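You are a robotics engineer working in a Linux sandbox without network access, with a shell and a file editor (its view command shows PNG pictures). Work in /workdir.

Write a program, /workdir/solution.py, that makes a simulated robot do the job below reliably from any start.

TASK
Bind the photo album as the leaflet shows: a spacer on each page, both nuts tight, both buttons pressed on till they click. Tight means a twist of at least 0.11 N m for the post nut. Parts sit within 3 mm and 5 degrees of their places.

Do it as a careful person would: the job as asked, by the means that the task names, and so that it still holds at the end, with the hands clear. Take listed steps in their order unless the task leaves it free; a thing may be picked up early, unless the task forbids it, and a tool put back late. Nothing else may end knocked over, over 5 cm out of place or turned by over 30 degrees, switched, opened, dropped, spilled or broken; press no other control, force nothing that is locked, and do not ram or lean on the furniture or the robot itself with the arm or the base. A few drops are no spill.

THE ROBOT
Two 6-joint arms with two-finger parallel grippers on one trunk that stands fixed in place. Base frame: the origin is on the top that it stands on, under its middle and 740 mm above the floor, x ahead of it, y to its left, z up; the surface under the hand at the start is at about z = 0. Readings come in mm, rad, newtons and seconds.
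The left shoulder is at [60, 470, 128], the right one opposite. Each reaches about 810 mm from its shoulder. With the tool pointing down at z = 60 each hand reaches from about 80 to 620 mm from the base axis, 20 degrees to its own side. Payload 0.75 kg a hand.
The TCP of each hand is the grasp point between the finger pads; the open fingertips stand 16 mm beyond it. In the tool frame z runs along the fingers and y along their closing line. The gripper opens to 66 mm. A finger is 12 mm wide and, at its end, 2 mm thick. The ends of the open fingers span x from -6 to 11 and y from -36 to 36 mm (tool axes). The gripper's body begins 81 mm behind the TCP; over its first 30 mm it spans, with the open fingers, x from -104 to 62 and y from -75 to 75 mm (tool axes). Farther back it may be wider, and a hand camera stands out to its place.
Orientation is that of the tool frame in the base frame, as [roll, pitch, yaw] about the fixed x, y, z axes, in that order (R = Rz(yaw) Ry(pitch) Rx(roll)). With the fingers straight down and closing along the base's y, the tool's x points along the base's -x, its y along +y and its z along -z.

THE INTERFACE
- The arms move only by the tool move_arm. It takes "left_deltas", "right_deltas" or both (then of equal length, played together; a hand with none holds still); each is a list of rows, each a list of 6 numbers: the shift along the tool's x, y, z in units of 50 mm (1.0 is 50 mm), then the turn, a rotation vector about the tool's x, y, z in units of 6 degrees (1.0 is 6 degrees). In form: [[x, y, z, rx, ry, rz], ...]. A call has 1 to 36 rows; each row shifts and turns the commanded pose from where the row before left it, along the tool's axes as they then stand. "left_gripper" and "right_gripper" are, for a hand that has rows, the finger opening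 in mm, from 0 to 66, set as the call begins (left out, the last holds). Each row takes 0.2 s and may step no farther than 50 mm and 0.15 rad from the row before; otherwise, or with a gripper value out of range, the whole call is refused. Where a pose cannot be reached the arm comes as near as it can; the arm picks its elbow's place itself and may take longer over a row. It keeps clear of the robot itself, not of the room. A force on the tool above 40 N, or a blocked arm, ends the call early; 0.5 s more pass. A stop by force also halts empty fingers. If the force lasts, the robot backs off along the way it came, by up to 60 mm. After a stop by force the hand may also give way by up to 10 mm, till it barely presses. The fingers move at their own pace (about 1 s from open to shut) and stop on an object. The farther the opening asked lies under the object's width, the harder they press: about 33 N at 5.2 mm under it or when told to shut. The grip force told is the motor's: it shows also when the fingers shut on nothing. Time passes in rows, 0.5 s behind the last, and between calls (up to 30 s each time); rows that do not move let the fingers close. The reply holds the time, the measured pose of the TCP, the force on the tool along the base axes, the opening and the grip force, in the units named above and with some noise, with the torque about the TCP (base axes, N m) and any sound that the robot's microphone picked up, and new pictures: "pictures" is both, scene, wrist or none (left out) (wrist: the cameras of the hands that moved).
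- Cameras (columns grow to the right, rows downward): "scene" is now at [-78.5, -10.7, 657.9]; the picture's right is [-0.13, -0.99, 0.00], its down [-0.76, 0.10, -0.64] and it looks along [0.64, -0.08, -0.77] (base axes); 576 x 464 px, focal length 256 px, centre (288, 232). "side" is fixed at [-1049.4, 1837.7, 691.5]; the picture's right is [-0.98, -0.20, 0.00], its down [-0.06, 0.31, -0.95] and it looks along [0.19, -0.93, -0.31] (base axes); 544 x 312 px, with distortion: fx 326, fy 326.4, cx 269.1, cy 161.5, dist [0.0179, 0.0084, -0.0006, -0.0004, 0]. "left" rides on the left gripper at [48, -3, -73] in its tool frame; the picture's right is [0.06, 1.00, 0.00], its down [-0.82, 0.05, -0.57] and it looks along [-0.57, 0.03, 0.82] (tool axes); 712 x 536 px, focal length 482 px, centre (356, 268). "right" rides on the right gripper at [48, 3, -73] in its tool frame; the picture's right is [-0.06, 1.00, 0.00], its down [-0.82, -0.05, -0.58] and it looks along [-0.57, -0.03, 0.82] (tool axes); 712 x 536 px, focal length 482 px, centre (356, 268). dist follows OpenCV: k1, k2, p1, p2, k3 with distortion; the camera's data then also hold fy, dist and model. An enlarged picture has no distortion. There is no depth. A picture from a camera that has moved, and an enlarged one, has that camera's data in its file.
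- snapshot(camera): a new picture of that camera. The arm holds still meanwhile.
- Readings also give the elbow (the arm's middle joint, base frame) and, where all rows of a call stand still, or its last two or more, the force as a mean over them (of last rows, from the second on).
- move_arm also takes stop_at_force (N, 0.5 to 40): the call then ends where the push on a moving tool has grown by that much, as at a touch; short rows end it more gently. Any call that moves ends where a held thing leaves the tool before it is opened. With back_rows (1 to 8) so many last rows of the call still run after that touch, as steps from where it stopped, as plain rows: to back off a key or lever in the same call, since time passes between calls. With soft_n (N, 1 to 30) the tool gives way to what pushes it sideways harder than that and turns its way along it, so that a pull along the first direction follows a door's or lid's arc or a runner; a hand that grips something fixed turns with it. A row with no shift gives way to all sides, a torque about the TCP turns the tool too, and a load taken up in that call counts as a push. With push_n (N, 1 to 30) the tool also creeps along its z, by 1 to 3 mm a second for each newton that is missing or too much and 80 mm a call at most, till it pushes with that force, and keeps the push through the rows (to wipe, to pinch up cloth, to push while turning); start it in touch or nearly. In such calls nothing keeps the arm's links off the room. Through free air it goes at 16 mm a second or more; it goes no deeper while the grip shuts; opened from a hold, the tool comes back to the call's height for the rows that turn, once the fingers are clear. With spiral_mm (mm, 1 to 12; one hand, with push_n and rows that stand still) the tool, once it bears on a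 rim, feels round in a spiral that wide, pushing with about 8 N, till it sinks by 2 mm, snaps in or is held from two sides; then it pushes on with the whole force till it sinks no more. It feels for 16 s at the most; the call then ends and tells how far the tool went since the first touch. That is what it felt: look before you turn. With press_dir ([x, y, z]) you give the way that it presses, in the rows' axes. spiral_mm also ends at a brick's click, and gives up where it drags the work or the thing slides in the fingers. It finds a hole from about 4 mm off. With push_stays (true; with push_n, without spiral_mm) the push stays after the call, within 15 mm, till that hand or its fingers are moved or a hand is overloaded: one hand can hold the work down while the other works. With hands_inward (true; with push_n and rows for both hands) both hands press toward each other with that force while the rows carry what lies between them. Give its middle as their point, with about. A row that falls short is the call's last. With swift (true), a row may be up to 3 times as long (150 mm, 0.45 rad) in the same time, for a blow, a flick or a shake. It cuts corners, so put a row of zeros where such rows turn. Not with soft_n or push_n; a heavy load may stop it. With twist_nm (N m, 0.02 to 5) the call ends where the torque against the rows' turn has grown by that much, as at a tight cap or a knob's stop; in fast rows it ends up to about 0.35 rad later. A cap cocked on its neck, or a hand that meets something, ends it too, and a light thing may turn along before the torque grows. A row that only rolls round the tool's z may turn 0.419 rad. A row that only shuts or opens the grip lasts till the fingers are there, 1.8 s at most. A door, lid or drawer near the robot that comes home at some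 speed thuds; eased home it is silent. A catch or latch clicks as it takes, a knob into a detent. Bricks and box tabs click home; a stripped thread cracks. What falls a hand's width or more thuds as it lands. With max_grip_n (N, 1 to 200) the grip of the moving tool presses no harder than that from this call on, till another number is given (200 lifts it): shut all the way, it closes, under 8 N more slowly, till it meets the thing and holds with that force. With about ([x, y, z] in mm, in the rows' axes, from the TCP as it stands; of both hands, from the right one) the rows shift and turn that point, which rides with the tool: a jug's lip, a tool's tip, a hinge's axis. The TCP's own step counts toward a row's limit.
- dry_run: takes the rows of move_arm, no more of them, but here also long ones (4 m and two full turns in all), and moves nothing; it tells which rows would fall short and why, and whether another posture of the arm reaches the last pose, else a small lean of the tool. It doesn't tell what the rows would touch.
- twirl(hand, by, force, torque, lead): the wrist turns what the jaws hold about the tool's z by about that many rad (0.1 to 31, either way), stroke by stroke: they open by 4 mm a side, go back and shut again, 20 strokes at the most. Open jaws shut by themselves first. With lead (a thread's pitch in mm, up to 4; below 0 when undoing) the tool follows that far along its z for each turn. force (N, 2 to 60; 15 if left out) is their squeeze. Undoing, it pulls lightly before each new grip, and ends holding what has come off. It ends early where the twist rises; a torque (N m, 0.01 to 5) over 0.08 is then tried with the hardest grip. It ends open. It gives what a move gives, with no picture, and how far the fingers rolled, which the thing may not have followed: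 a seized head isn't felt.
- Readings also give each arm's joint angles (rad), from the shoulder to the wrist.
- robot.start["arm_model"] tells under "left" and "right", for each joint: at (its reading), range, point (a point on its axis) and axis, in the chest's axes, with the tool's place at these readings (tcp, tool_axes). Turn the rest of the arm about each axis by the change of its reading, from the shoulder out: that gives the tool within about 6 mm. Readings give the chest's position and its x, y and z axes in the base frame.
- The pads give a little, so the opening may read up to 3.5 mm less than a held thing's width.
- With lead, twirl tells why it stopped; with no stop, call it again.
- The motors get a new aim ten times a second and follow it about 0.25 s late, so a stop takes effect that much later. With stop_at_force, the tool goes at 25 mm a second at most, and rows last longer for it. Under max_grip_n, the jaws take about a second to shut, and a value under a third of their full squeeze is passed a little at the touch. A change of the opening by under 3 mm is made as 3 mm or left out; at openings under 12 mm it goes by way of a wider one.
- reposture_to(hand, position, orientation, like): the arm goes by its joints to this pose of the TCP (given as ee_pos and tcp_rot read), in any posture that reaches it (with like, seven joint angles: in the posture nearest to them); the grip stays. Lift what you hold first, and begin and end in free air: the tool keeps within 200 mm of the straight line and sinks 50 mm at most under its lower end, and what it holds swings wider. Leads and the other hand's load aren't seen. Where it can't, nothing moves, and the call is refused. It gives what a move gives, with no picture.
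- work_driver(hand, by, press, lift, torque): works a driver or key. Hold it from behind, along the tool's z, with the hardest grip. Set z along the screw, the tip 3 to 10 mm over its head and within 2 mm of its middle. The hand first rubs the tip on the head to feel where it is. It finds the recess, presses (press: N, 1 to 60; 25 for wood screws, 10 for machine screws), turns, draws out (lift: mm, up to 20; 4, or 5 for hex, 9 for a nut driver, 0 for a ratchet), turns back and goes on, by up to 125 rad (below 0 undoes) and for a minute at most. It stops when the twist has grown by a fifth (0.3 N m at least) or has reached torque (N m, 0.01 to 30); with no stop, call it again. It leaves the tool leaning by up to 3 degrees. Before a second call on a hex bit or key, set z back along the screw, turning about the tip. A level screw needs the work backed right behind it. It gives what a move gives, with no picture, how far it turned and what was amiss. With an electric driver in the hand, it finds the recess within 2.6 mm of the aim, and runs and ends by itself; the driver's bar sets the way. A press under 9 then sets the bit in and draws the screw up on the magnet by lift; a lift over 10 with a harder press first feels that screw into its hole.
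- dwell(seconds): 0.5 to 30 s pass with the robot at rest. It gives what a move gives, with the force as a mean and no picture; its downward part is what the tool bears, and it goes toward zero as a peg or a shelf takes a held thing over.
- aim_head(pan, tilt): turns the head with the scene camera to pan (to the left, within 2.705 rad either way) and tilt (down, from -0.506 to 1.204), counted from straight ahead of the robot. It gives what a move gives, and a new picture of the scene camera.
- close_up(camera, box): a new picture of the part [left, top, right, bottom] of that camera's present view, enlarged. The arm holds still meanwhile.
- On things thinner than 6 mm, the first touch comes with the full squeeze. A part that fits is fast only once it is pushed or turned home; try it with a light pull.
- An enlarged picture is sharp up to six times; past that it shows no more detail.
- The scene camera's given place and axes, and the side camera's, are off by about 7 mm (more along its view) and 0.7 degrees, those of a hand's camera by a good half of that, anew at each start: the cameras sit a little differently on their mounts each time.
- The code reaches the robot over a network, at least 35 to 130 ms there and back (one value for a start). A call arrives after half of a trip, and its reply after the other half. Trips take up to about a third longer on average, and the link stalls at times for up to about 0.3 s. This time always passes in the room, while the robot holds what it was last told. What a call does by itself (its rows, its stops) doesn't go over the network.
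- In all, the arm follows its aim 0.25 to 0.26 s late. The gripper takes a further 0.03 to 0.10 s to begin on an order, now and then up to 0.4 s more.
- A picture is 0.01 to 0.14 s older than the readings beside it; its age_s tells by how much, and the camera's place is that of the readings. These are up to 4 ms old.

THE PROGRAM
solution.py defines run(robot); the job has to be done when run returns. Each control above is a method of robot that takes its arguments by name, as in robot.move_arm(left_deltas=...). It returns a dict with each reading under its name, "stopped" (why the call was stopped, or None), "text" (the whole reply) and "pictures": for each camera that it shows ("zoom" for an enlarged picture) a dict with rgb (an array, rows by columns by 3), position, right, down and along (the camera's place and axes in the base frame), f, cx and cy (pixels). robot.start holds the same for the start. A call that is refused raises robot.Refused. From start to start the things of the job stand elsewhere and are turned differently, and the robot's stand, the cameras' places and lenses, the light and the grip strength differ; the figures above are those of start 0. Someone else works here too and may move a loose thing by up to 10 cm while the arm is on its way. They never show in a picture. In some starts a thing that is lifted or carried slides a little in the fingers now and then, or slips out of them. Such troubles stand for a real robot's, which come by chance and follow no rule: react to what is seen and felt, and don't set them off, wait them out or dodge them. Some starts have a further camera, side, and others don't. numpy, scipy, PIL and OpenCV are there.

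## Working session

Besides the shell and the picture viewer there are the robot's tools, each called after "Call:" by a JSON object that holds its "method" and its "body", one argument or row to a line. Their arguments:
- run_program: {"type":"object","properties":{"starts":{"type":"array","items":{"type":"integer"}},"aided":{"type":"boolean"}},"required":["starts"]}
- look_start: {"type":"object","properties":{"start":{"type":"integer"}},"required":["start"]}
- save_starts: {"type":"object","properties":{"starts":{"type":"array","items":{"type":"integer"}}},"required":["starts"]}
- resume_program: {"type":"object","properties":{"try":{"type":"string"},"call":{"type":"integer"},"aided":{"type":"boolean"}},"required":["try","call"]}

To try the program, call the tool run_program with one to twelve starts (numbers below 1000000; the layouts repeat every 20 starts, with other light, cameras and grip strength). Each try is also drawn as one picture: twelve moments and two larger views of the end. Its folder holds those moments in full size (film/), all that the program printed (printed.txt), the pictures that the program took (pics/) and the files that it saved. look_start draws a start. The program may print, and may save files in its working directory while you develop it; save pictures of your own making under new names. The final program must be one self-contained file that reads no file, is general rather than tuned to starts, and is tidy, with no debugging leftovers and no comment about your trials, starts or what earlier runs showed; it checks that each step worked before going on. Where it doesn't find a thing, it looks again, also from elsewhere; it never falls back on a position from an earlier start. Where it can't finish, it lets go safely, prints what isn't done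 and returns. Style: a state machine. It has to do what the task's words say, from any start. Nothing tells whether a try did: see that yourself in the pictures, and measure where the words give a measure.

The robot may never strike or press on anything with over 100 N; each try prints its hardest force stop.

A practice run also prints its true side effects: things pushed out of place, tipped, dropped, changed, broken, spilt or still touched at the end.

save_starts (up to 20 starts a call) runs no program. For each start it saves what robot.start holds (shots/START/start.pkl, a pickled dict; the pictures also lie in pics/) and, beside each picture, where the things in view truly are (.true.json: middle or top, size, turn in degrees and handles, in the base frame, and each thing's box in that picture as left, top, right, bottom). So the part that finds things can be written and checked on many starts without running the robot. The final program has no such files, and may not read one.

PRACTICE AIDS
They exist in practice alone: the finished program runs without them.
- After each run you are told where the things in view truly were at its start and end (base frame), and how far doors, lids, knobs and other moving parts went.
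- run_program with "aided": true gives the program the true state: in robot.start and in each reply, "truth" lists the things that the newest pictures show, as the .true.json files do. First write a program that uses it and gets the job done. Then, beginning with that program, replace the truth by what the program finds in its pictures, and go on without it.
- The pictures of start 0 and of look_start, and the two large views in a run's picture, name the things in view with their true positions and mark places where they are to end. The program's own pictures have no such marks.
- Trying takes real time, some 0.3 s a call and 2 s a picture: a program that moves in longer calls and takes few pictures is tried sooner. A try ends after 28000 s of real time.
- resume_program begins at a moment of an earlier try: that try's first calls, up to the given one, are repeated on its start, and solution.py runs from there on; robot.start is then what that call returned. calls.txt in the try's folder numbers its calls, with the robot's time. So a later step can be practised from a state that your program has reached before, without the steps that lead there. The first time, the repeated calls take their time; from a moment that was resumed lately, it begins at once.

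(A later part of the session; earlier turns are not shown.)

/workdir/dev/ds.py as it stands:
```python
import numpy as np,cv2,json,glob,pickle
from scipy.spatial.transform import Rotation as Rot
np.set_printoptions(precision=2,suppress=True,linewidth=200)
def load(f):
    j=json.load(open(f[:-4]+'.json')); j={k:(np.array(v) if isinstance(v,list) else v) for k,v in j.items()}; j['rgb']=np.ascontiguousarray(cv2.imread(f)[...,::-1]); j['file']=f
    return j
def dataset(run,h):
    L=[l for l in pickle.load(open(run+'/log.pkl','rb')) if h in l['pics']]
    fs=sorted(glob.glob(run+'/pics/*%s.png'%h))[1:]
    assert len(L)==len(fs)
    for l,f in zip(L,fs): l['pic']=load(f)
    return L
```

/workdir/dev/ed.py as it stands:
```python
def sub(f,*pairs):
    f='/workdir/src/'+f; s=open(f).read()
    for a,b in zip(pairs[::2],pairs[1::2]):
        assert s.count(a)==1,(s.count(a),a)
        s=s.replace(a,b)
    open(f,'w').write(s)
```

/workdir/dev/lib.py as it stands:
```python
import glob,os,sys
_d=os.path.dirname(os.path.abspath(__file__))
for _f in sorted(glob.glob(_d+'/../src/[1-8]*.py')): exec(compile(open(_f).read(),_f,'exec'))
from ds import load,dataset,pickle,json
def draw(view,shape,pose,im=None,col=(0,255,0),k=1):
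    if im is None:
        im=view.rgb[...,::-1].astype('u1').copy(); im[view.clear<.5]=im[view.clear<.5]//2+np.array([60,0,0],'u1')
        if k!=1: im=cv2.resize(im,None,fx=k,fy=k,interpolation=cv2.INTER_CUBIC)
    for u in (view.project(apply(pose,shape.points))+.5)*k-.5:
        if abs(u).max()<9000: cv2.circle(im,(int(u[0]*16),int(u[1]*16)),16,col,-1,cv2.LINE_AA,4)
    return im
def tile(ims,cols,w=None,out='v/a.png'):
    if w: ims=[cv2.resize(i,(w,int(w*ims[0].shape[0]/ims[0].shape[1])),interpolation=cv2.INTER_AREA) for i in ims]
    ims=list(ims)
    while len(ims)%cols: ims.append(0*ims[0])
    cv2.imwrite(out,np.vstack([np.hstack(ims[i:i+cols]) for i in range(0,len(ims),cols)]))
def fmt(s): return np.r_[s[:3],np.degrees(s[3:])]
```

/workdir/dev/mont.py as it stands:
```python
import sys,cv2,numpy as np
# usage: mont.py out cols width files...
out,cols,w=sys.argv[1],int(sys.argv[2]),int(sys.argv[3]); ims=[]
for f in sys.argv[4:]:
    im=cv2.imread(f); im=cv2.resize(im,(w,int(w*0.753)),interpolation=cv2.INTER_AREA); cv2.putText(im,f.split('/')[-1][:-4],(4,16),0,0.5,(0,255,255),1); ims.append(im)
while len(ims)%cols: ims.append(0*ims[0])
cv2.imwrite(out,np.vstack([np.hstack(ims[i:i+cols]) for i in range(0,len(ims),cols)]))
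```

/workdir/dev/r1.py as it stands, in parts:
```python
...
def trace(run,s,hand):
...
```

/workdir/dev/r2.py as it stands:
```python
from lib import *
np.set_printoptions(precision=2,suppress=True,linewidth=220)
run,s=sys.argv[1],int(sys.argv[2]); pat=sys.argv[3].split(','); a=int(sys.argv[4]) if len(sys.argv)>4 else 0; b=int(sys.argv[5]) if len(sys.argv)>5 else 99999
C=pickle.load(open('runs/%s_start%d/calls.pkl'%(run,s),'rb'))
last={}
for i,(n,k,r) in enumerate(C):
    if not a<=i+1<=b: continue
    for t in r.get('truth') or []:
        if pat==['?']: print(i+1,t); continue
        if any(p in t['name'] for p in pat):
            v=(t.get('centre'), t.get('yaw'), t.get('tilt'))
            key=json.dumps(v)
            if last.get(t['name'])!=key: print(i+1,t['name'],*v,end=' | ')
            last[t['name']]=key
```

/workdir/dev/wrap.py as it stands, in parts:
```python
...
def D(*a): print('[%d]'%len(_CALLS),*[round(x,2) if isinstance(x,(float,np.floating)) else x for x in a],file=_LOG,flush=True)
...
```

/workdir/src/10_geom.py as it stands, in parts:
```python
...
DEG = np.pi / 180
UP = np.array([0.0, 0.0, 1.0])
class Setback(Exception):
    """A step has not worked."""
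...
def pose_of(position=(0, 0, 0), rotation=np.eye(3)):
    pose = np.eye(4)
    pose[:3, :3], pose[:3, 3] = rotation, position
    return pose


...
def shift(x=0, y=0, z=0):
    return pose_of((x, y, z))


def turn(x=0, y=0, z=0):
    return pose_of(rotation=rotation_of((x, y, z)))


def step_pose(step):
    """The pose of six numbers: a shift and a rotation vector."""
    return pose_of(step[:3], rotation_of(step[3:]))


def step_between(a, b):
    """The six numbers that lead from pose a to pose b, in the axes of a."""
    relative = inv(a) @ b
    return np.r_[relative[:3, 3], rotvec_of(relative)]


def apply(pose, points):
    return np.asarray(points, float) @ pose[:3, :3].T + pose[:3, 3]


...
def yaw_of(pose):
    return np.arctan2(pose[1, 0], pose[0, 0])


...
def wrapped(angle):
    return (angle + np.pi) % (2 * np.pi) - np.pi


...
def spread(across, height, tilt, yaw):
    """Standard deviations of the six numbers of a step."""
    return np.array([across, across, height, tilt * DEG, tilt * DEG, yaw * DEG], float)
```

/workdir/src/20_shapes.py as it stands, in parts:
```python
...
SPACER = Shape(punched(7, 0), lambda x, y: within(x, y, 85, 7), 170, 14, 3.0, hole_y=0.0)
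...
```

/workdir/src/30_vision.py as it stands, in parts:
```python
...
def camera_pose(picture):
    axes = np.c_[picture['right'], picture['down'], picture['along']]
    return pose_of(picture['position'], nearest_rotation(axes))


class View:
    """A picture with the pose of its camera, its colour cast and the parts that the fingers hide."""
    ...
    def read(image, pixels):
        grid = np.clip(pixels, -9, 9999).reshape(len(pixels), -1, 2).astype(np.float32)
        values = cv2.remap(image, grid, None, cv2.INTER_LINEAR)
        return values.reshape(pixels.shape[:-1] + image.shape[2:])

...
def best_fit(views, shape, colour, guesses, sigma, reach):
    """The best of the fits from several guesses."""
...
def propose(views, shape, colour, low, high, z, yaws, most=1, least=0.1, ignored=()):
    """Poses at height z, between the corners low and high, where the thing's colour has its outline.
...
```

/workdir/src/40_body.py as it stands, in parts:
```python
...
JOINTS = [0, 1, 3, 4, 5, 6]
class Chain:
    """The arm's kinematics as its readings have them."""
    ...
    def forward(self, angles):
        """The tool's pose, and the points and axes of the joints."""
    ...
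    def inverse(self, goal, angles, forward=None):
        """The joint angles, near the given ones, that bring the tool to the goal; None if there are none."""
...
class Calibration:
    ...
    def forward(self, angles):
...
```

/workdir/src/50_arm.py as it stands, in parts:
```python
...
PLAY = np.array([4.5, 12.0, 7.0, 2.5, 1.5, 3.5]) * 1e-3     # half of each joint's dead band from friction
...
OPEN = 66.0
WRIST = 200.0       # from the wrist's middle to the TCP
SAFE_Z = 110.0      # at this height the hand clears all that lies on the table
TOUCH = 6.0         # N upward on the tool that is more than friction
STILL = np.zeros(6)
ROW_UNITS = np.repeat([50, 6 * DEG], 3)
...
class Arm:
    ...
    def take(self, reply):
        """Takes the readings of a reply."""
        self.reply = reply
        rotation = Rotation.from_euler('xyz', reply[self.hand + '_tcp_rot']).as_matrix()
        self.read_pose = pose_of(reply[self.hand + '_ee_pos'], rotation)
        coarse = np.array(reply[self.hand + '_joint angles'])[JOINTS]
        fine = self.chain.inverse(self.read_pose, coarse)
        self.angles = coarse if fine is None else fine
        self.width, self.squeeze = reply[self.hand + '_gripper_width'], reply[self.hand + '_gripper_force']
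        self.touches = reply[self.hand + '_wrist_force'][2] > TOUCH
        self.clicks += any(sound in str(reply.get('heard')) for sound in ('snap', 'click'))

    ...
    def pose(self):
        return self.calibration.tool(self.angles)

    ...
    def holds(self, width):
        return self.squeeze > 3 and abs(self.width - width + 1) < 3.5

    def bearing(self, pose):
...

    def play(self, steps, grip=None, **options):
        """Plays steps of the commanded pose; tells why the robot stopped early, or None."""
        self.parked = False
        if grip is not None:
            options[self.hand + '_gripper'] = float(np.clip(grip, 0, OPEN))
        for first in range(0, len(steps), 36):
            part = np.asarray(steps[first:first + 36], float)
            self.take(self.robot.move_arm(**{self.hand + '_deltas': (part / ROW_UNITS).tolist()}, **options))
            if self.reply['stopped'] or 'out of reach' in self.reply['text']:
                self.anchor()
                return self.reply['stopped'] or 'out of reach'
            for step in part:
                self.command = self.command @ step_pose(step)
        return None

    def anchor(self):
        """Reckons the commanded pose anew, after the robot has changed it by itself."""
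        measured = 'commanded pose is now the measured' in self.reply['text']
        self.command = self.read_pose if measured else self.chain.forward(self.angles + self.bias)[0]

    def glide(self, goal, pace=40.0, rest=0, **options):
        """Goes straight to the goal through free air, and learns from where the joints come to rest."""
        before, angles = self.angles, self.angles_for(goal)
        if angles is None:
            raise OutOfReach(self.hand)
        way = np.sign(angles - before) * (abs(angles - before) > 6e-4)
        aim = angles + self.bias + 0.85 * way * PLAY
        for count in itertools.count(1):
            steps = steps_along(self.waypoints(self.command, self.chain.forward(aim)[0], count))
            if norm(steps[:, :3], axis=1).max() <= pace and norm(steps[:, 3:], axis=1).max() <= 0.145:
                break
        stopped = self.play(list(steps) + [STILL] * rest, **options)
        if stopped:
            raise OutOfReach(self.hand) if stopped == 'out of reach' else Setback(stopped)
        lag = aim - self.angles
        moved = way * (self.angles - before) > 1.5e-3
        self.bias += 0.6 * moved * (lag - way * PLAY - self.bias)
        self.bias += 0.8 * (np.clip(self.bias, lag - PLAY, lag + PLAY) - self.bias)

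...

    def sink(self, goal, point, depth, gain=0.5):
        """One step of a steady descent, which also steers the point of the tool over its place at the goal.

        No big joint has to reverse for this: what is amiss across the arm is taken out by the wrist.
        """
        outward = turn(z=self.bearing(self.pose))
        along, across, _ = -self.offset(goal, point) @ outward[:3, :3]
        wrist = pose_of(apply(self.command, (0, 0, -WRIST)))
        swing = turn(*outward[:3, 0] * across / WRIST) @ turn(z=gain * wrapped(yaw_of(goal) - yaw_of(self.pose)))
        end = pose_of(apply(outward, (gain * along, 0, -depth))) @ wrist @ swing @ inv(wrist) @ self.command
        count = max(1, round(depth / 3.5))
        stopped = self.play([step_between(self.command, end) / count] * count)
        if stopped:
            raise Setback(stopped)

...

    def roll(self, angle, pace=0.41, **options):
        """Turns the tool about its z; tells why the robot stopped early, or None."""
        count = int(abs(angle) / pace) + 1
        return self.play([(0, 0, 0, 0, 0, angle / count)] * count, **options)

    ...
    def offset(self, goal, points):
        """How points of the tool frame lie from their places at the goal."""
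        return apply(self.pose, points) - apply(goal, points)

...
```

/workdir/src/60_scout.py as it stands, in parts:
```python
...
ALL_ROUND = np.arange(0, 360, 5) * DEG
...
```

```bash
cd /workdir; python3 dev/r2.py 023 15 'nut' 480 560 | cut -c1-200 | tail -20; grep -n "\[4[6-9].\]\|\[5[0-4].\]" runs/023_start15/dbg.txt | cut -c1-180 | head -60; ls runs/023_start15/pics | grep "^5[0-4].*png" | tr '\n' ' '
```

```text
480 post nut [398.0, 29.0, 57.0] 113.0 0 | 480 post nut [117.0, 207.0, 7.0] 150.0 0 | 481 post nut [398.0, 29.0, 57.0] 113.0 0 | 481 post nut [117.0, 207.0, 7.0] 150.0 0 | 482 post nut [398.0, 29.0, 5
248:[462]   regrip [ 0.94 -1.28 -0.02] False
249:[464]   turned -2.74 0.11 [-0.01, 0.09, 0.12] 18.6 26.7 [  0.52  -1.11 -11.83]
250:[472]   regrip [ 0.72 -1.12  0.9 ] False
251:[474]   turned -2.73 0.11 [-0.12, 0.02, 0.1] 18.6 26.4 [-0.18 -1.29 -8.86]
252:[482]   regrip [ 0.96 -0.53 -2.61] False
253:[484]   reply move_arm {'stopped': 'stopped in row 18 (left hand): the torque grew by the amount asked; the commanded pose is now the measured one', 'stopped in row 18 (left ha
254:[484]   turned -2.27 0.11 [0.11, 0.08, -0.17] 18.6 27.3 [ -0.78  -1.07 -13.46]
255:[484] == TIGHTEN the left nut clock 789.0
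256:[490]   regrip [ 1.3  -0.96 -0.72] False
257:[492]   turned 2.1 0.17 [0.11, 0.31, 0.22] 18.6 27.2 [-1.34 -2.98 -9.83]
258:[492] == RUN_DOWN the left nut clock 806.1
259:[500]   regrip [ 0.6  -1.76 -0.55] False
260:[502]   reply move_arm {'stopped': 'stopped in row 3 (left hand): the torque grew by the amount asked; the commanded pose is now the measured one', 'stopped in row 3 (left hand
261:[502]   turned 2.42 0.11 [0.01, -0.03, -0.16] 18.8 27.0 [-0.34 -0.56 -7.9 ]
262:[502] == TIGHTEN the left nut clock 816.8
263:[508]   regrip [ 1.79 -2.11  0.42] False
264:[515]   regrip [ 1.01 -1.59  1.03] False
265:[517]   reply move_arm {'stopped': 'stopped in row 9 (left hand): the torque grew by the amount asked; the commanded pose is now the measured one', 'stopped in row 9 (left hand
266:[517]   turned 2.42 0.17 [0.09, 0.03, -0.13] 18.6 26.6 [-0.38 -4.55 -7.43]
267:[518] == CHECK the left nut clock 835.4
268:[519] seat 0.85 53 1.0 yellow [ 0.2  -0.47 -0.69 -0.08  0.14 -0.  ]
269:[519] == LOCATE the right nut clock 842.0
270:[522] examine the right nut [119. 200.  15.] -> 0.72 92 1.0 kraft [119.98 199.6   13.81] 3.5 -0.09
271:[522] == PICK the right nut clock 853.0
272:[523]   reply dry_run {'every row is in reach': ''}
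273:[523] grasp [0.35 0.32 0.29 0.26 0.25 0.25 0.26 0.29 0.3  0.32 0.31 0.29 0.28 0.26 0.25 0.26 0.28 0.31 0.34 0.71 0.7  0.69 0.89 0.88 0.87 1.1  1.09 1.08] 5 [33.8  0. ]
274:[531] down [ 0.85 -1.27 -1.34] False
275:[532] shut 15.7 0.1 [ 0.91 -1.27 -1.85]
276:[532] SETBACK the fingers have not taken it
277:[532] == RECOVER the right nut clock 866.5
278:[533] == CHECK the right nut clock 867.9
279:[536] seat 0.16 10 0.12 teal [-0.36  2.09 -1.76 -0.23 -0.04 -0.  ]
280:[537] seat 0.15 9 0.44 teal [ 0.61 -0.72 -5.4  -0.12 -0.09 -0.  ]
281:[537] == LOCATE the right nut clock 879.8
282:[541] examine the right nut [119.98 199.6   13.81] -> 0.0 0 0.0 None [0. 0. 0.] 0.0 0.0
283:[547] examine the right nut [ 40.  168.6  15. ] -> 0.8 106 1.0 kraft [ 40.63 167.82  14.45] 3.19 -1.53
284:[547] == PICK the right nut clock 908.3
285:[548]   reply dry_run {'every row is in reach': ''}
286:[548] grasp [0.33 0.3  0.27 0.26 0.26 0.55 0.55 0.57 0.29 0.29 0.29 0.28 0.25 0.25 0.26 0.56 0.57 0.59 0.63 0.69 0.68 0.98 0.87 0.86 1.16 1.08 1.07 1.37] 13 [155.14   0.  ]
```

```bash
cd /workdir; python3 - <<'E'
import pickle
C=pickle.load(open('runs/023_start15/calls.pkl','rb'))
for i,(n,k,r) in enumerate(C):
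    if 515<=i+1<=550 and r.get('truth'):
        print(i+1,r['clock'],[(t['name'],t['centre'],t['yaw']) for t in r['truth'] if 'nut' in t['name']])
E
ls runs/023_start15/pics | grep png | tail -42 | tr '\n' ' '; sed -n '520,548p' runs/023_start15/calls.txt | cut -c1-100
```

```text
515 829.0 [('post nut', [398.0, 30.0, 57.0], 146.0), ('post nut', [117.0, 207.0, 7.0], 150.0)]
516 830.6 [('post nut', [398.0, 30.0, 57.0], 146.0), ('post nut', [117.0, 207.0, 7.0], 150.0)]
517 833.9 [('post nut', [398.0, 30.0, 57.0], 145.0), ('post nut', [117.0, 207.0, 7.0], 150.0)]
518 835.4 [('post nut', [398.0, 30.0, 57.0], 145.0), ('post nut', [117.0, 207.0, 7.0], 150.0)]
519 842.0 [('post nut', [398.0, 30.0, 57.0], 145.0), ('post nut', [117.0, 207.0, 7.0], 150.0)]
520 846.7 [('post nut', [398.0, 30.0, 57.0], 145.0), ('post nut', [117.0, 207.0, 7.0], 150.0)]
521 850.4 [('post nut', [398.0, 30.0, 57.0], 145.0), ('post nut', [117.0, 207.0, 7.0], 150.0)]
522 853.0 [('post nut', [398.0, 30.0, 57.0], 145.0), ('post nut', [117.0, 207.0, 7.0], 150.0)]
379_left.png 387_left.png 394_left.png 396_right.png 397_right.png 408_right.png 415_right.png 419_right.png 430_right.png 434_right.png 436_left.png 438_left.png 439_left.png 452_left.png 454_left.png 461_left.png 570_left.png 571_left.png 572_left.png 573_left.png 588_right.png 589_right.png 591_left.png 592_left.png 593_left.png 594_left.png 595_left.png 596_left.png 597_left.png 598_left.png 599_left.png 613_left.png 626_right.png 627_right.png 628_right.png 642_right.png 644_right.png 651_right.png 791_right.png 825_right.png 859_right.png 895_right.png 520 846.7 s move_arm
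521 850.4 s move_arm
522 853.0 s move_arm
523 854.7 s dry_run
524 857.6 s move_arm
525 859.2 s move_arm
526 860.2 s move_arm
527 861.3 s move_arm
528 862.3 s move_arm
529 863.1 s move_arm
530 864.0 s move_arm
531 864.8 s move_arm
532 866.5 s move_arm
533 867.9 s move_arm
534 869.3 s move_arm
535 874.6 s move_arm
536 878.5 s move_arm
537 879.8 s move_arm
538 883.5 s move_arm
539 887.1 s move_arm
540 890.8 s move_arm
541 893.4 s move_arm
542 895.5 s move_arm
543 897.4 s move_arm
544 899.2 s move_arm
545 901.9 s move_arm
546 905.6 s move_arm
547 908.3 s move_arm
548 909.9 s dry_runTraceback (most recent call last):
  File "<stdin>", line 5, in <module>
KeyError: 'clock'
```

```bash
cd /workdir; python3 - <<'E'
import pickle
C=pickle.load(open('runs/023_start15/calls.pkl','rb'))
for i,(n,k,r) in enumerate(C):
    if 522<=i+1<=550 and r.get('truth') and 'clock' in r:
        print(i+1,r['clock'],r['left_ee_pos'],[(t['centre'],t['yaw']) for t in r['truth'] if 'nut' in t['name']])
E
```

```text
522 853.0 [110.4, 175.7, 125.6] [([398.0, 30.0, 57.0], 145.0), ([117.0, 207.0, 7.0], 150.0)]
524 857.6 [118.7, 196.5, 115.5] [([398.0, 30.0, 57.0], 145.0), ([117.0, 207.0, 7.0], 150.0)]
525 859.2 [124.4, 198.0, 50.4] [([398.0, 30.0, 57.0], 145.0), ([41.0, 178.0, 7.0], 149.0)]
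526 860.2 [119.0, 197.7, 42.3] [([398.0, 30.0, 57.0], 145.0), ([37.0, 176.0, 7.0], 149.0)]
527 861.3 [117.8, 196.3, 34.9] [([398.0, 30.0, 57.0], 145.0), ([37.0, 176.0, 7.0], 149.0)]
528 862.3 [117.6, 196.6, 29.4] [([398.0, 30.0, 57.0], 145.0), ([37.0, 176.0, 7.0], 149.0)]
529 863.1 [117.1, 196.6, 26.1] [([398.0, 30.0, 57.0], 145.0), ([37.0, 176.0, 7.0], 149.0)]
530 864.0 [117.5, 197.6, 23.0] [([398.0, 30.0, 57.0], 145.0), ([37.0, 176.0, 7.0], 149.0)]
531 864.8 [117.1, 197.6, 20.0] [([398.0, 30.0, 57.0], 145.0), ([37.0, 176.0, 7.0], 149.0)]
532 866.5 [117.1, 197.6, 19.5] [([398.0, 30.0, 57.0], 145.0), ([37.0, 176.0, 7.0], 149.0)]
533 867.9 [113.3, 210.5, 46.6] [([398.0, 30.0, 57.0], 145.0), ([37.0, 176.0, 7.0], 149.0)]
534 869.3 [109.3, 206.5, 111.8] [([398.0, 30.0, 57.0], 145.0), ([37.0, 176.0, 7.0], 149.0)]
535 874.6 [246.0, 313.6, 188.4] [([398.0, 30.0, 57.0], 145.0), ([37.0, 176.0, 7.0], 149.0)]
536 878.5 [246.2, 313.6, 189.2] [([398.0, 30.0, 57.0], 145.0), ([37.0, 176.0, 7.0], 149.0)]
537 879.8 [246.3, 313.5, 189.5] [([398.0, 30.0, 57.0], 145.0), ([37.0, 176.0, 7.0], 149.0)]
538 883.5 [246.8, 313.5, 190.1] [([398.0, 30.0, 57.0], 145.0), ([37.0, 176.0, 7.0], 149.0)]
539 887.1 [173.8, 220.9, 112.8] [([398.0, 30.0, 57.0], 145.0), ([37.0, 176.0, 7.0], 149.0)]
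540 890.8 [81.0, 181.6, 113.0] [([398.0, 30.0, 57.0], 145.0), ([37.0, 176.0, 7.0], 149.0)]
541 893.4 [109.2, 176.3, 123.4] [([398.0, 30.0, 57.0], 145.0), ([37.0, 176.0, 7.0], 149.0)]
542 895.5 [13.9, 225.1, 219.0] [([398.0, 30.0, 57.0], 145.0), ([37.0, 176.0, 7.0], 149.0)]
543 897.4 [113.0, 226.6, 242.2] [([398.0, 30.0, 57.0], 145.0), ([37.0, 176.0, 7.0], 149.0)]
544 899.2 [203.0, 264.2, 234.9] [([398.0, 30.0, 57.0], 145.0), ([37.0, 176.0, 7.0], 149.0)]
545 901.9 [106.6, 178.0, 110.0] [([398.0, 30.0, 57.0], 145.0), ([37.0, 176.0, 7.0], 149.0)]
546 905.6 [1.6, 172.9, 96.0] [([398.0, 30.0, 57.0], 145.0), ([37.0, 176.0, 7.0], 149.0)]
547 908.3 [22.9, 148.5, 127.7] [([398.0, 30.0, 57.0], 145.0), ([37.0, 176.0, 7.0], 149.0)]
549 912.8 [40.2, 163.9, 117.9] [([398.0, 30.0, 57.0], 145.0), ([37.0, 176.0, 7.0], 149.0)]
550 914.4 [51.3, 166.3, 51.2] [([398.0, 30.0, 57.0], 145.0), ([37.0, 176.0, 7.0], 149.0)]
```

```bash
cd /workdir; grep -h "examine the spacer" runs/023_start15/dbg.txt runs/023_start106/dbg.txt | cut -c1-170; ls runs/023_start15/pics | grep png | head -80 | tr '\n' ' '; cat dev/lib.py; ls shots | head -30 | tr '\n' ' '; python3 -c "
import json;d=json.load(open('shots/0/pics/000_scene.true.json'));
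for t in d: print(t)" | cut -c1-220
```

```text
[80] examine the spacer on the red page [413.  391.   19.5] -> 0.98 96 1.0 kraft [413.72 390.96  19.95] 0.47 0.52
[141] examine the spacer on the orange page [ 366.5 -476.    19.5] -> 0.98 94 1.0 kraft [ 367.19 -476.58   20.2 ] 0.37 172.84
[197] examine the spacer on the yellow page [413.  361.   19.5] -> 0.98 96 1.0 kraft [414.29 360.76  19.73] 0.15 0.48
[270] examine the spacer on the green page [ 371.  -434.    19.5] -> 0.96 94 1.0 kraft [ 372.43 -434.56   20.27] 0.26 172.83
[326] examine the spacer on the purple page [413.  332.5  19.5] -> 0.95 93 1.0 kraft [414.64 330.87  19.78] 0.15 0.53
[80] examine the spacer on the red page [356.  374.5  19.5] -> 0.98 95 1.0 kraft [356.52 375.28  19.88] 0.31 -0.17
[132] examine the spacer on the orange page [357.5 404.5  19.5] -> 0.97 94 1.0 kraft [356.45 404.94  19.91] 0.33 -0.27
[192] examine the spacer on the yellow page [357.5 434.5  19.5] -> 0.99 96 1.0 kraft [356.25 435.01  19.59] 0.7 -0.2
[266] examine the spacer on the green page [ 357.5 -377.    19.5] -> 0.99 97 1.0 kraft [ 357.24 -377.42   20.24] 0.47 -176.64
[340] examine the spacer on the purple page [ 359.  -419.    19.5] -> 0.99 97 1.0 kraft [ 359.72 -419.29   20.32] 0.43 -176.7
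000_left.png 000_right.png 000_scene.png 000_side.png 003_scene.png 004_right.png 005_right.png 007_right.png 008_right.png 010_right.png 011_right.png 013_right.png 014_right.png 016_right.png 018_right.png 021_left.png 022_left.png 024_left.png 025_left.png 027_left.png 028_left.png 030_left.png 032_left.png 034_left.png 035_left.png 037_left.png 038_left.png 039_left.png 041_left.png 042_left.png 043_left.png 045_left.png 046_left.png 047_left.png 049_left.png 051_right.png 053_right.png 054_right.png 055_right.png 057_right.png 058_right.png 059_right.png 061_right.png 062_right.png 063_right.png 065_right.png 066_right.png 068_right.png 080_right.png 091_right.png 100_right.png 103_left.png 104_left.png 116_left.png 125_left.png 134_left.png 135_left.png 136_left.png 148_left.png 156_left.png 168_left.png 170_right.png 171_right.png 183_right.png 192_right.png 198_right.png 201_left.png 202_left.png 214_left.png 220_left.png 229_left.png 230_left.png 232_left.png 243_left.png 253_left.png 259_left.png 262_right.png 263_right.png 274_right.png 276_right.png import glob,os,sys
_d=os.path.dirname(os.path.abspath(__file__))
for _f in sorted(glob.glob(_d+'/../src/[1-8]*.py')): exec(compile(open(_f).read(),_f,'exec'))
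from ds import load,dataset,pickle,json
def draw(view,shape,pose,im=None,col=(0,255,0),k=1):
    if im is None:
        im=view.rgb[...,::-1].astype('u1').copy(); im[view.clear<.5]=im[view.clear<.5]//2+np.array([60,0,0],'u1')
        if k!=1: im=cv2.resize(im,None,fx=k,fy=k,interpolation=cv2.INTER_CUBIC)
    for u in (view.project(apply(pose,shape.points))+.5)*k-.5:
        if abs(u).max()<9000: cv2.circle(im,(int(u[0]*16),int(u[1]*16)),16,col,-1,cv2.LINE_AA,4)
    return im
def tile(ims,cols,w=None,out='v/a.png'):
    if w: ims=[cv2.resize(i,(w,int(w*ims[0].shape[0]/ims[0].shape[1])),interpolation=cv2.INTER_AREA) for i in ims]
    ims=list(ims)
    while len(ims)%cols: ims.append(0*ims[0])
    cv2.imwrite(out,np.vstack([np.hstack(ims[i:i+cols]) for i in range(0,len(ims),cols)]))
def fmt(s): return np.r_[s[:3],np.degrees(s[3:])]
0 1 10 11 12 13 14 15 16 17 18 19 2 20 21 22 23 24 25 26 27 28 29 3 30 31 32 33 34 35 time_s
things
```

```bash
cd /workdir; python3 dev/mont.py v/a.png 2 712 runs/023_start15/pics/201_left.png runs/023_start15/pics/202_left.png; python3 -c "
import json;d=json.load(open('shots/0/pics/000_scene.true.json'));
for t in d['things']: print(t)" | cut -c1-200
```

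```text
{'name': 'album page', 'centre': [352.0, -279.0, 19.0], 'size': [170.0, 58.0, 5.0], 'yaw': -89.0, 'tilt': 0, 'foot_top_z': [17.0, 22.0], 'box': [327, 240, 385, 261]}
{'name': 'spacer strip', 'centre': [405.0, 392.0, 18.0], 'size': [170.0, 14.0, 3.0], 'yaw': 0.0, 'tilt': 0, 'foot_top_z': [17.0, 20.0], 'box': [127, 237, 146, 284]}
{'name': 'album page', 'centre': [270.0, 222.0, 19.0], 'size': [170.0, 58.0, 5.0], 'yaw': -90.0, 'tilt': 0, 'foot_top_z': [17.0, 22.0], 'box': [155, 280, 220, 306]}
{'name': 'spacer strip', 'centre': [405.0, 362.0, 18.0], 'size': [170.0, 14.0, 3.0], 'yaw': 0.0, 'tilt': 0, 'foot_top_z': [17.0, 20.0], 'box': [138, 236, 156, 283]}
{'name': 'album page', 'centre': [450.0, 222.0, 19.0], 'size': [170.0, 58.0, 5.0], 'yaw': -90.0, 'tilt': 0, 'foot_top_z': [17.0, 22.0], 'box': [167, 232, 223, 252]}
{'name': 'spacer strip', 'centre': [405.0, 332.0, 18.0], 'size': [170.0, 14.0, 3.0], 'yaw': 0.0, 'tilt': 0, 'foot_top_z': [17.0, 20.0], 'box': [149, 235, 165, 281]}
{'name': 'album page', 'centre': [262.0, -280.0, 19.0], 'size': [170.0, 58.0, 5.0], 'yaw': -89.0, 'tilt': 0, 'foot_top_z': [17.0, 22.0], 'box': [334, 263, 397, 288]}
{'name': 'spacer strip', 'centre': [398.0, -395.0, 18.0], 'size': [170.0, 14.0, 3.0], 'yaw': 1.0, 'tilt': 0, 'foot_top_z': [17.0, 20.0], 'box': [375, 216, 399, 257]}
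{'name': 'album page', 'centre': [360.0, 222.0, 19.0], 'size': [170.0, 58.0, 5.0], 'yaw': -90.0, 'tilt': 0, 'foot_top_z': [17.0, 22.0], 'box': [162, 254, 222, 277]}
{'name': 'spacer strip', 'centre': [399.0, -437.0, 18.0], 'size': [170.0, 14.0, 3.0], 'yaw': 1.0, 'tilt': 0, 'foot_top_z': [17.0, 20.0], 'box': [387, 215, 412, 255]}
{'name': 'front cover', 'centre': [442.0, -278.0, 21.0], 'size': [170.0, 58.0, 10.0], 'yaw': -89.0, 'tilt': 0, 'foot_top_z': [17.0, 26.0], 'box': [321, 219, 375, 238]}
{'name': 'post nut', 'centre': [292.0, 370.0, 14.0], 'size': [20.0, 20.0, 13.0], 'yaw': -90.0, 'tilt': 0, 'foot_top_z': [8.0, 21.0], 'box': [131, 288, 140, 296]}
{'name': 'post nut', 'centre': [163.0, 148.0, 7.0], 'size': [20.0, 20.0, 13.0], 'yaw': -20.0, 'tilt': 0, 'foot_top_z': [0.0, 13.0], 'box': [210, 324, 218, 333]}
{'name': 'snap button', 'centre': [305.0, -477.0, 6.0], 'size': [26.0, 26.0, 11.0], 'yaw': -11.0, 'tilt': 5, 'foot_top_z': [-1.0, 13.0], 'box': [417, 254, 427, 261]}
{'name': 'snap button', 'centre': [174.0, -208.0, 6.0], 'size': [26.0, 26.0, 11.0], 'yaw': -5.0, 'tilt': 0, 'foot_top_z': [0.0, 11.0], 'box': [344, 303, 354, 313]}
{'name': 'back cover', 'centre': [375.0, -30.0, 39.0], 'size': [170.0, 58.0, 42.0], 'yaw': -90.0, 'tilt': 0, 'foot_top_z': [18.0, 60.0], 'box': [248, 236, 304, 263]}
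```

View /workdir/v/a.png

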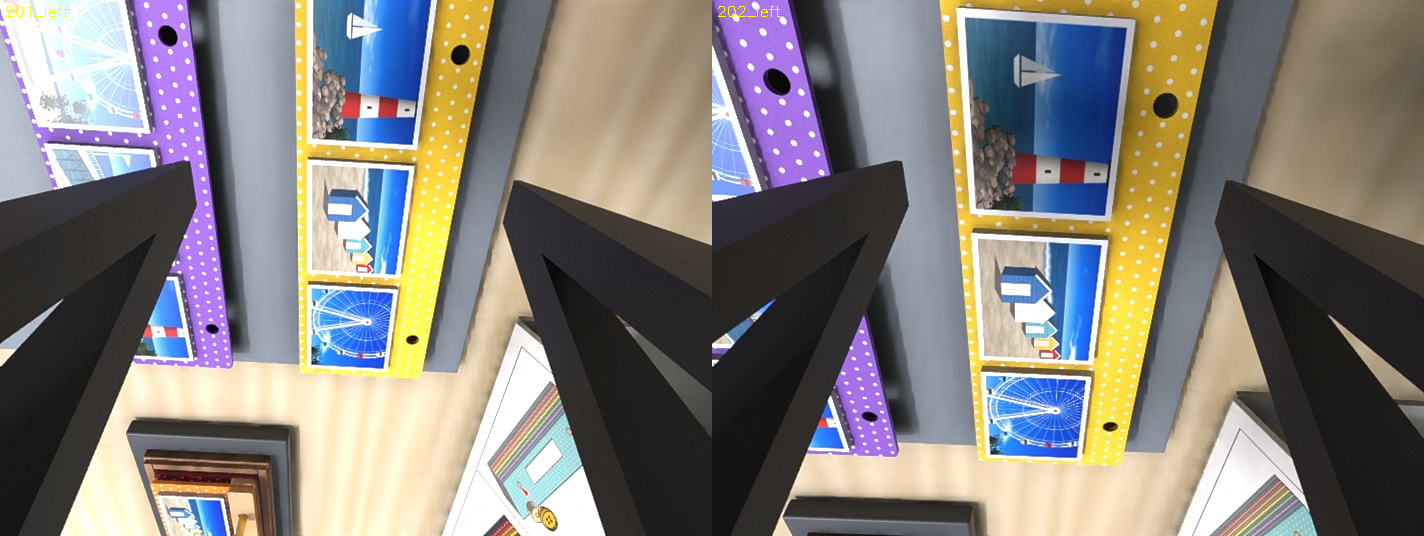

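```bash
cd /workdir; P=runs/023_start15/pics; python3 dev/mont.py v/a.png 2 712 $P/229_left.png $P/230_left.png $P/170_right.png $P/171_right.png; grep -n "examine" runs/023_start15/dbg.txt | head -12 | cut -c1-150; cat $P/230_left.json
```

```text
27:[48] examine the red page [ 342.5 -314.    18.5] -> 0.99 202 0.92 red [ 342.57 -314.01   18.82] 0.12 -97.2
44:[80] examine the spacer on the red page [413.  391.   19.5] -> 0.98 96 1.0 kraft [413.72 390.96  19.95] 0.47 0.52
61:[109] examine the orange page [281.  218.5  18.5] -> 0.94 194 1.0 orange [281.   219.49  18.92] 0.07 -89.5
78:[141] examine the spacer on the orange page [ 366.5 -476.    19.5] -> 0.98 94 1.0 kraft [ 367.19 -476.58   20.2 ] 0.37 172.84
94:[169] examine the yellow page [461.  220.   18.5] -> 1.0 205 1.0 yellow [461.04 221.44  18.44] 0.17 -89.46
109:[197] examine the spacer on the yellow page [413.  361.   19.5] -> 0.98 96 1.0 kraft [414.29 360.76  19.73] 0.15 0.48
127:[226] examine the green page [ 252.5 -303.5   18.5] -> 0.98 202 0.96 green [ 253.29 -302.62   18.83] 0.15 -97.18
138:[240] examine the green page [ 252.06 -303.38   10.  ] -> 0.99 205 0.96 green [ 252.78 -307.02   18.82] 0.16 -97.88
155:[270] examine the spacer on the green page [ 371.  -434.    19.5] -> 0.96 94 1.0 kraft [ 372.43 -434.56   20.27] 0.26 172.83
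170:[297] examine the purple page [371.  220.   18.5] -> 0.99 203 1.0 purple [370.99 220.27  18.92] 0.04 -89.39
185:[326] examine the spacer on the purple page [413.  332.5  19.5] -> 0.95 93 1.0 kraft [414.64 330.87  19.78] 0.15 0.53
201:[353] examine the front cover [ 431.  -326.    20.5] -> 0.99 146 0.96 teal [ 431.9  -325.19   21.07] 0.1 -97.22
{"position": [308.8, 364.7, 172.1], "right": [0.0061, 1.0, 0.0068], "down": [0.8051, -0.009, 0.5931], "along": [0.5931, 0.0018, -0.8051], "f": 481.7, "cx": 356.0, "cy": 268.0, "age_s": 0.03}
```

View /workdir/v/a.png

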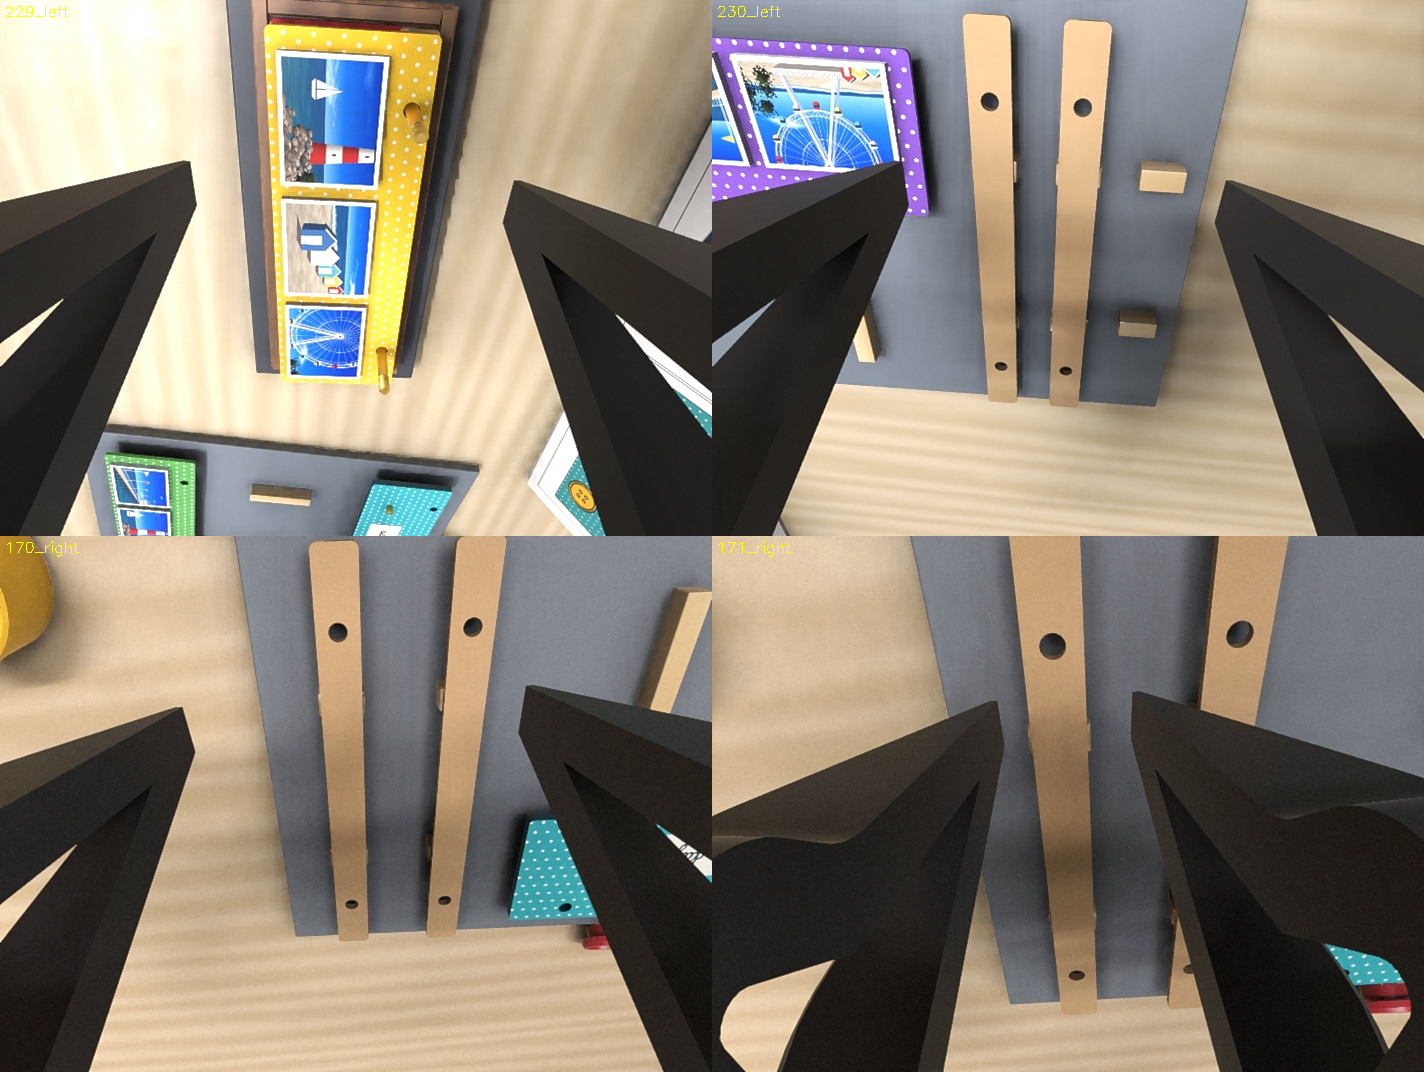

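```bash
cd /workdir; export OMP_NUM_THREADS=1; cat > dev/b1.py <<'E'
import sys; sys.path.insert(0,'dev')
from lib import *
np.set_printoptions(precision=1,suppress=True,linewidth=200)
def vw(p):
    j=json.load(open(p+'.json')); j['rgb']=cv2.imread(p+'.png')[...,::-1]
    return View(j,camera_pose(j))
v=vw('runs/023_start15/pics/230_left')
g=propose([v],SPACER,'kraft',(380,330),(450,420),19.5,ALL_ROUND[:1]+np.arange(-8,9,2)*DEG,2)
for q in g:
    f=best_fit([v],SPACER,'kraft',[q],spread(10,10,6,6),8); print(f.support,f.count,f.pose[:3,3])
    def un(px,z):
        M=inv(f.pose)@v.pose; d=M[:3,:3]@np.r_[(np.array(px)-v.centre)/v.focal,1]; return M[:3,3]+d*(z-M[2,3])/d[2]
    for px in ((428,170),(474,172),(428,191),(474,192),(408,323),(444,324),(407,336),(443,337)): print(px,un(px,-3))
E
python3 dev/b1.py
```

```text
0.9797979797979798 97 [419.  366.9  19.2]
(428, 170) [-38.7  21.6  -3. ]
(474, 172) [-39.   37.7  -3. ]
(428, 191) [-30.7  22.7  -3. ]
(474, 192) [-31.4  39.1  -3. ]
(408, 323) [31.9 22.3 -3. ]
(444, 324) [31.1 37.8 -3. ]
(407, 336) [39.4 22.7 -3. ]
(443, 337) [38.6 38.5 -3. ]
1.0 64 [417.2 337.1  18. ]
(428, 170) [-39.1  51.2  -3. ]
(474, 172) [-39.5  67.1  -3. ]
(428, 191) [-31.2  52.3  -3. ]
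(474, 192) [-32.   68.5  -3. ]
(408, 323) [31.2 52.  -3. ]
(444, 324) [30.2 67.4 -3. ]
(407, 336) [38.7 52.4 -3. ]
(443, 337) [37.7 68.1 -3. ]
```

```bash
cd /workdir; export OMP_NUM_THREADS=1; cat dev/r1.py; cat > dev/b2.py <<'E'
import sys; sys.path.insert(0,'dev')
from lib import *
np.set_printoptions(precision=0,suppress=True,linewidth=200)
for s in (0,3,8,11,15,17,101,106):
    C=pickle.load(open('runs/023_start%d/calls.pkl'%s,'rb')); st=load(s%20)
    if isinstance(st,tuple): st=st[0]
    for hand in ('left','right'):
        ch=Chain(st,hand); cmd=None; L=[]; stops=[]
        for i,(n,k,r) in enumerate(C):
            if n!='move_arm' or hand+'_deltas' not in k: continue
            rp=pose_of(r[hand+'_ee_pos'],Rotation.from_euler('xyz',r[hand+'_tcp_rot']).as_matrix())
            if 'push_n' in k or 'out of reach' in r['text']: cmd=None
            if r['stopped']: cmd=rp; stops.append(len(L)); continue
            if i<12 and cmd is None and not L: 
                continue
            if cmd is None: L.append(np.full(6,np.nan)); continue
            for row in k[hand+'_deltas']: cmd=cmd@step_pose(np.array(row)*ROW_UNITS)
            q=np.array(r[hand+'_joint angles'])[JOINTS]; a=ch.inverse(rp,q); b=ch.inverse(cmd,q)
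            L.append((b-a)*1e3 if a is not None and b is not None else np.full(6,np.nan))
        L=np.array(L)
        for j in stops:
            if j+20<len(L) and not np.isnan(L[j:j+20]).any(): print(s,hand,j,'after',L[j:j+10].mean(0),L[j+10:j+20].mean(0),'later',np.nanmean(L[j+40:j+70],0))
E
python3 dev/b2.py 2>&1 | grep -v Warn | tail -20
```

```text
from lib import *
np.set_printoptions(precision=1,suppress=True,linewidth=220)
def trace(run,s,hand):
    C=pickle.load(open('runs/%s_start%d/calls.pkl'%(run,s),'rb'))
    st=pickle.load(open('shots/%d/start.pkl'%(s if s<36 else s%20),'rb')); ch=Chain(st,hand)
    rp=lambda r: pose_of(r[hand+'_ee_pos'],Rotation.from_euler('xyz',r[hand+'_tcp_rot']).as_matrix())
    cmd=None; out=[]
    for i,(n,k,r) in enumerate(C):
        if hand+'_ee_pos' not in r: continue
        if cmd is None: cmd=rp(st)
        rows=k.get(hand+'_deltas') if n=='move_arm' else None
        if rows is None: continue
        for row in rows: cmd=cmd@step_pose(np.array(row)*ROW_UNITS)
        if 'commanded pose is now the measured' in r['text']: cmd=rp(r)
        q0=np.array(r[hand+'_joint angles'])[JOINTS]; q=ch.inverse(rp(r),q0); qc=ch.inverse(cmd,q0)
        out.append(dict(i=i+1,k=k,r=r,q=q,qc=qc,cmd=cmd,pose=rp(r),rows=len(rows)))
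    return out
if __name__=='__main__':
    run,s,hand,a,b=sys.argv[1],int(sys.argv[2]),sys.argv[3],int(sys.argv[4]),int(sys.argv[5]); T=trace(run,s,hand)
    for p,t in zip(T,T[1:]):
        if a<=t['i']<=b and t['qc'] is not None and p['qc'] is not None:
            print(t['i'],'%2d'%t['rows'],'dcmd',1e3*(t['qc']-p['qc']),'dq',1e3*(t['q']-p['q']),'lag',1e3*(t['qc']-t['q']),'pos',t['pose'][:3,3],'F',np.array(t['r'][hand+'_wrist_force']))
Traceback (most recent call last):
  File "/workdir/dev/b2.py", line 5, in <module>
    C=pickle.load(open('runs/023_start%d/calls.pkl'%s,'rb')); st=load(s%20)
                                                                 ~~~~^^^^^^
  File "/workdir/dev/ds.py", line 5, in load
    j=json.load(open(f[:-4]+'.json')); j={k:(np.array(v) if isinstance(v,list) else v) for k,v in j.items()}; j['rgb']=np.ascontiguousarray(cv2.imread(f)[...,::-1]); j['file']=f
                     ~^^^^^
TypeError: 'int' object is not subscriptable
```

```bash
cd /workdir; export OMP_NUM_THREADS=1; cat > dev/b2.py <<'E'
import sys; sys.path.insert(0,'dev')
from r1 import *
np.set_printoptions(precision=0,suppress=True,linewidth=200)
X=[]
for s in (0,3,8,11,15,17):
    for hand in ('left','right'):
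        T=trace('023',s,hand)
        L=np.array([(t['qc']-t['q'])*1e3 if t['qc'] is not None and t['q'] is not None else np.full(6,np.nan) for t in T])
        for j,t in enumerate(T):
            if 'left the tool' in t['r']['text'] and j+20<len(L): print(s,hand,j,'z',round(t['pose'][2,3]),'before',L[max(0,j-20):j].mean(0),'after',L[j+1:j+20].mean(0))
        ch=Chain(pickle.load(open('shots/%d/start.pkl'%s,'rb')),hand)
        for j,t in enumerate(T[:150]):
            if t['q'] is None: continue
            p,pts,ax=ch.forward(t['q']); F=np.array(t['r'][hand+'_wrist_force']); M=np.array(t['r'][hand+'_wrist_torque'])
            X.append(np.r_[L[j],(ax*(M+np.cross(p[:3,3]-pts,F)/1000)).sum(1)])
X=np.array(X); X=X[~np.isnan(X).any(1)]; dX=np.diff(X,axis=0)
np.set_printoptions(precision=2)
for j in range(6):
    a=np.polyfit(dX[:,6+j],dX[:,j],1); print(j,a,np.corrcoef(dX[:,6+j],dX[:,j])[0,1],X[:,6+j].std())
E
python3 dev/b2.py 2>&1 | grep -v Warn | tail -20
```

```text
0 left 33 z 104 before [ 5.  8. -1. -9.  3.  8.] after [-0.  1. -2.  2.  0. -3.]
0 left 175 z 50 before [ 2.  0.  3. -5. -2.  1.] after [-1. -8.  3. -1. -4.  0.]
11 left 402 z 56 before [-2. -5.  7.  1. -3.  1.] after [  6.   7.  -5. -14.   2.  16.]
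15 right 93 z 110 before [-1. -2.  7.  4. -5.  1.] after [ 1. -7.  6.  0. -4.  1.]
0 [-3.13 -0.  ] -0.25936341533779944 0.28873206265014884
1 [-2.22  0.  ] -0.26986229704883746 1.2070630435231684
2 [-2.68 -0.  ] -0.5469730333298721 1.5950258854992876
3 [-5.    0.01] -0.1680804596787332 0.1342389113673301
4 [-0.43 -0.  ] -0.09690289818700873 1.077385668868193
5 [-45.25  -0.01] -0.5240229609616218 0.06605574787627069
```

```bash
cd /workdir; cat dev/ed.py; mkdir -p bak/c7; cp src/* bak/c7/; python3 - <<'E'
import sys; sys.path.insert(0,'dev')
from ed import sub
f='src/50_arm.py'
sub(f,"""TOUCH = 6.0         # N upward on the tool that is more than friction
""","""STIFFNESS = 135e3   # N mm for each rad by which shoulder or elbow lags
""")
sub(f,"""        self.touches = reply[self.hand + '_wrist_force'][2] > TOUCH
""","""        self.force = np.array(reply[self.hand + '_wrist_force'])
""")
sub(f,"""        return self.squeeze > 3 and abs(self.width - width + 1) < 3.5
""","""        return self.squeeze > 3 and -4.5 < self.width - width < 0.6
""")
a=open(f).read()
i=a.index("    def play(self"); j=a.index("    def glide(self")
a=a[:i]+'''    def play(self, steps, grip=None, **options):
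        """Plays steps of the commanded pose and keeps track of it; tells why the robot stopped early, or None."""
        self.parked = False
        if grip is not None:
            options[self.hand + '_gripper'] = float(np.clip(grip, 0, OPEN))
        pivot = shift(*options.get('about', ()))
        for first in range(0, len(steps), 36):
            part = np.asarray(steps[first:first + 36], float)
            self.take(self.robot.move_arm(**{self.hand + '_deltas': (part / ROW_UNITS).tolist()}, **options))
            if self.reply['stopped'] or 'out of reach' in self.reply['text']:
                self.command, self.bias = self.read_pose, np.zeros(6)
                return self.reply['stopped'] or 'out of reach'
            for step in part:
                self.command = self.command @ pivot @ step_pose(step) @ inv(pivot)
        if 'push_n' in options:
            self.command = self.command @ shift(z=step_between(self.command, self.read_pose)[2] + 5)
        return None

'''+a[j:]
i=a.index("    def sink(self"); j=a.index("    def roll(self")
a=a[:i]+'''    def sink(self, goal, point, depth, loose):
        """One step of a steady descent, which also steers the point of the tool to within loose of its place.

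        The wrist does the steering, so that no big joint has to reverse.
        """
        lever = self.pose[:3, :3] @ (point + WRIST * UP)
        yaw = UP * np.clip(0.9 * wrapped(yaw_of(goal) - yaw_of(self.pose)), -0.05, 0.05)
        amiss = -self.offset(goal, point)[:2]
        amiss *= 0.9 * np.clip(norm(amiss) - loose, 0, 6) / max(norm(amiss), 1e-6)
        swing = yaw + np.cross(UP, np.r_[amiss, 0] - np.cross(yaw, lever)) / lever[2]
        wrist = pose_of(apply(self.command, (0, 0, -WRIST)))
        end = shift(z=-depth) @ wrist @ turn(*swing) @ inv(wrist) @ self.command
        count = max(1, round(depth / 3.5))
        stopped = self.play([step_between(self.command, end) / count] * count)
        if stopped:
            raise Setback(stopped)

    def descend(self, goal, point, slack, force=5.0, loose=0.0):
        """Comes down on the goal until the point is within slack of its height, or the tool is held up with the force."""
        height = self.offset(goal, point)[2]
        for _ in range(20):
            if height < slack:
                break
            self.sink(goal, point, np.clip(height / 2.5, 3.0, 7.0), loose)
            before, height = height, self.offset(goal, point)[2]
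            D('    sink', self.offset(goal, point), self.force)  #D
            if self.force[2] > force + 5 * (before - height > 1):
                break

    def relief(self):
        """The step that takes up the lag of shoulder and elbow, so that both begin to lift the tool together."""
        pose, points, axes = self.chain.forward(self.angles)
        levers = np.cross(axes, apply(pose, (0, 0, -WRIST)) - points)
        lifting = np.sign(np.linalg.lstsq(levers[:3].T, UP, rcond=None)[0])
        change = np.r_[0, (lifting * PLAY[:3] + levers[:3] @ self.force / STIFFNESS)[1:], 0, 0.004, 0]
        return step_between(pose, self.chain.forward(self.angles + np.clip(change, -0.06, 0.06))[0])

    def withdraw(self, height, grip=None):
        """Lifts the tool straight out of a touch, until it has risen by the height."""
        end = self.pose[2, 3] + height
        up = np.r_[self.command[2, :3], 0, 0, 0]
        steps = [STILL] * (grip is not None) + [self.relief()]
        for _ in range(6):
            rise = end + 2 - self.pose[2, 3]
            count = int(rise / 12) + 1
            self.play(steps + [up * rise / count] * count, grip)
            D('    rise', self.pose[:3, 3], end, self.force)  #D
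            if self.pose[2, 3] > end - 1:
                break
            steps, grip = [], None

'''+a[j:]
open(f,'w').write(a)
E
```

```text
def sub(f,*pairs):
    f='/workdir/src/'+f; s=open(f).read()
    for a,b in zip(pairs[::2],pairs[1::2]):
        assert s.count(a)==1,(s.count(a),a)
        s=s.replace(a,b)
    open(f,'w').write(s)Traceback (most recent call last):
  File "<stdin>", line 4, in <module>
  File "/workdir/dev/ed.py", line 2, in sub
    f='/workdir/src/'+f; s=open(f).read()
                           ~~~~^^^
FileNotFoundError: [Errno 2] No such file or directory: '/workdir/src/src/50_arm.py'
```

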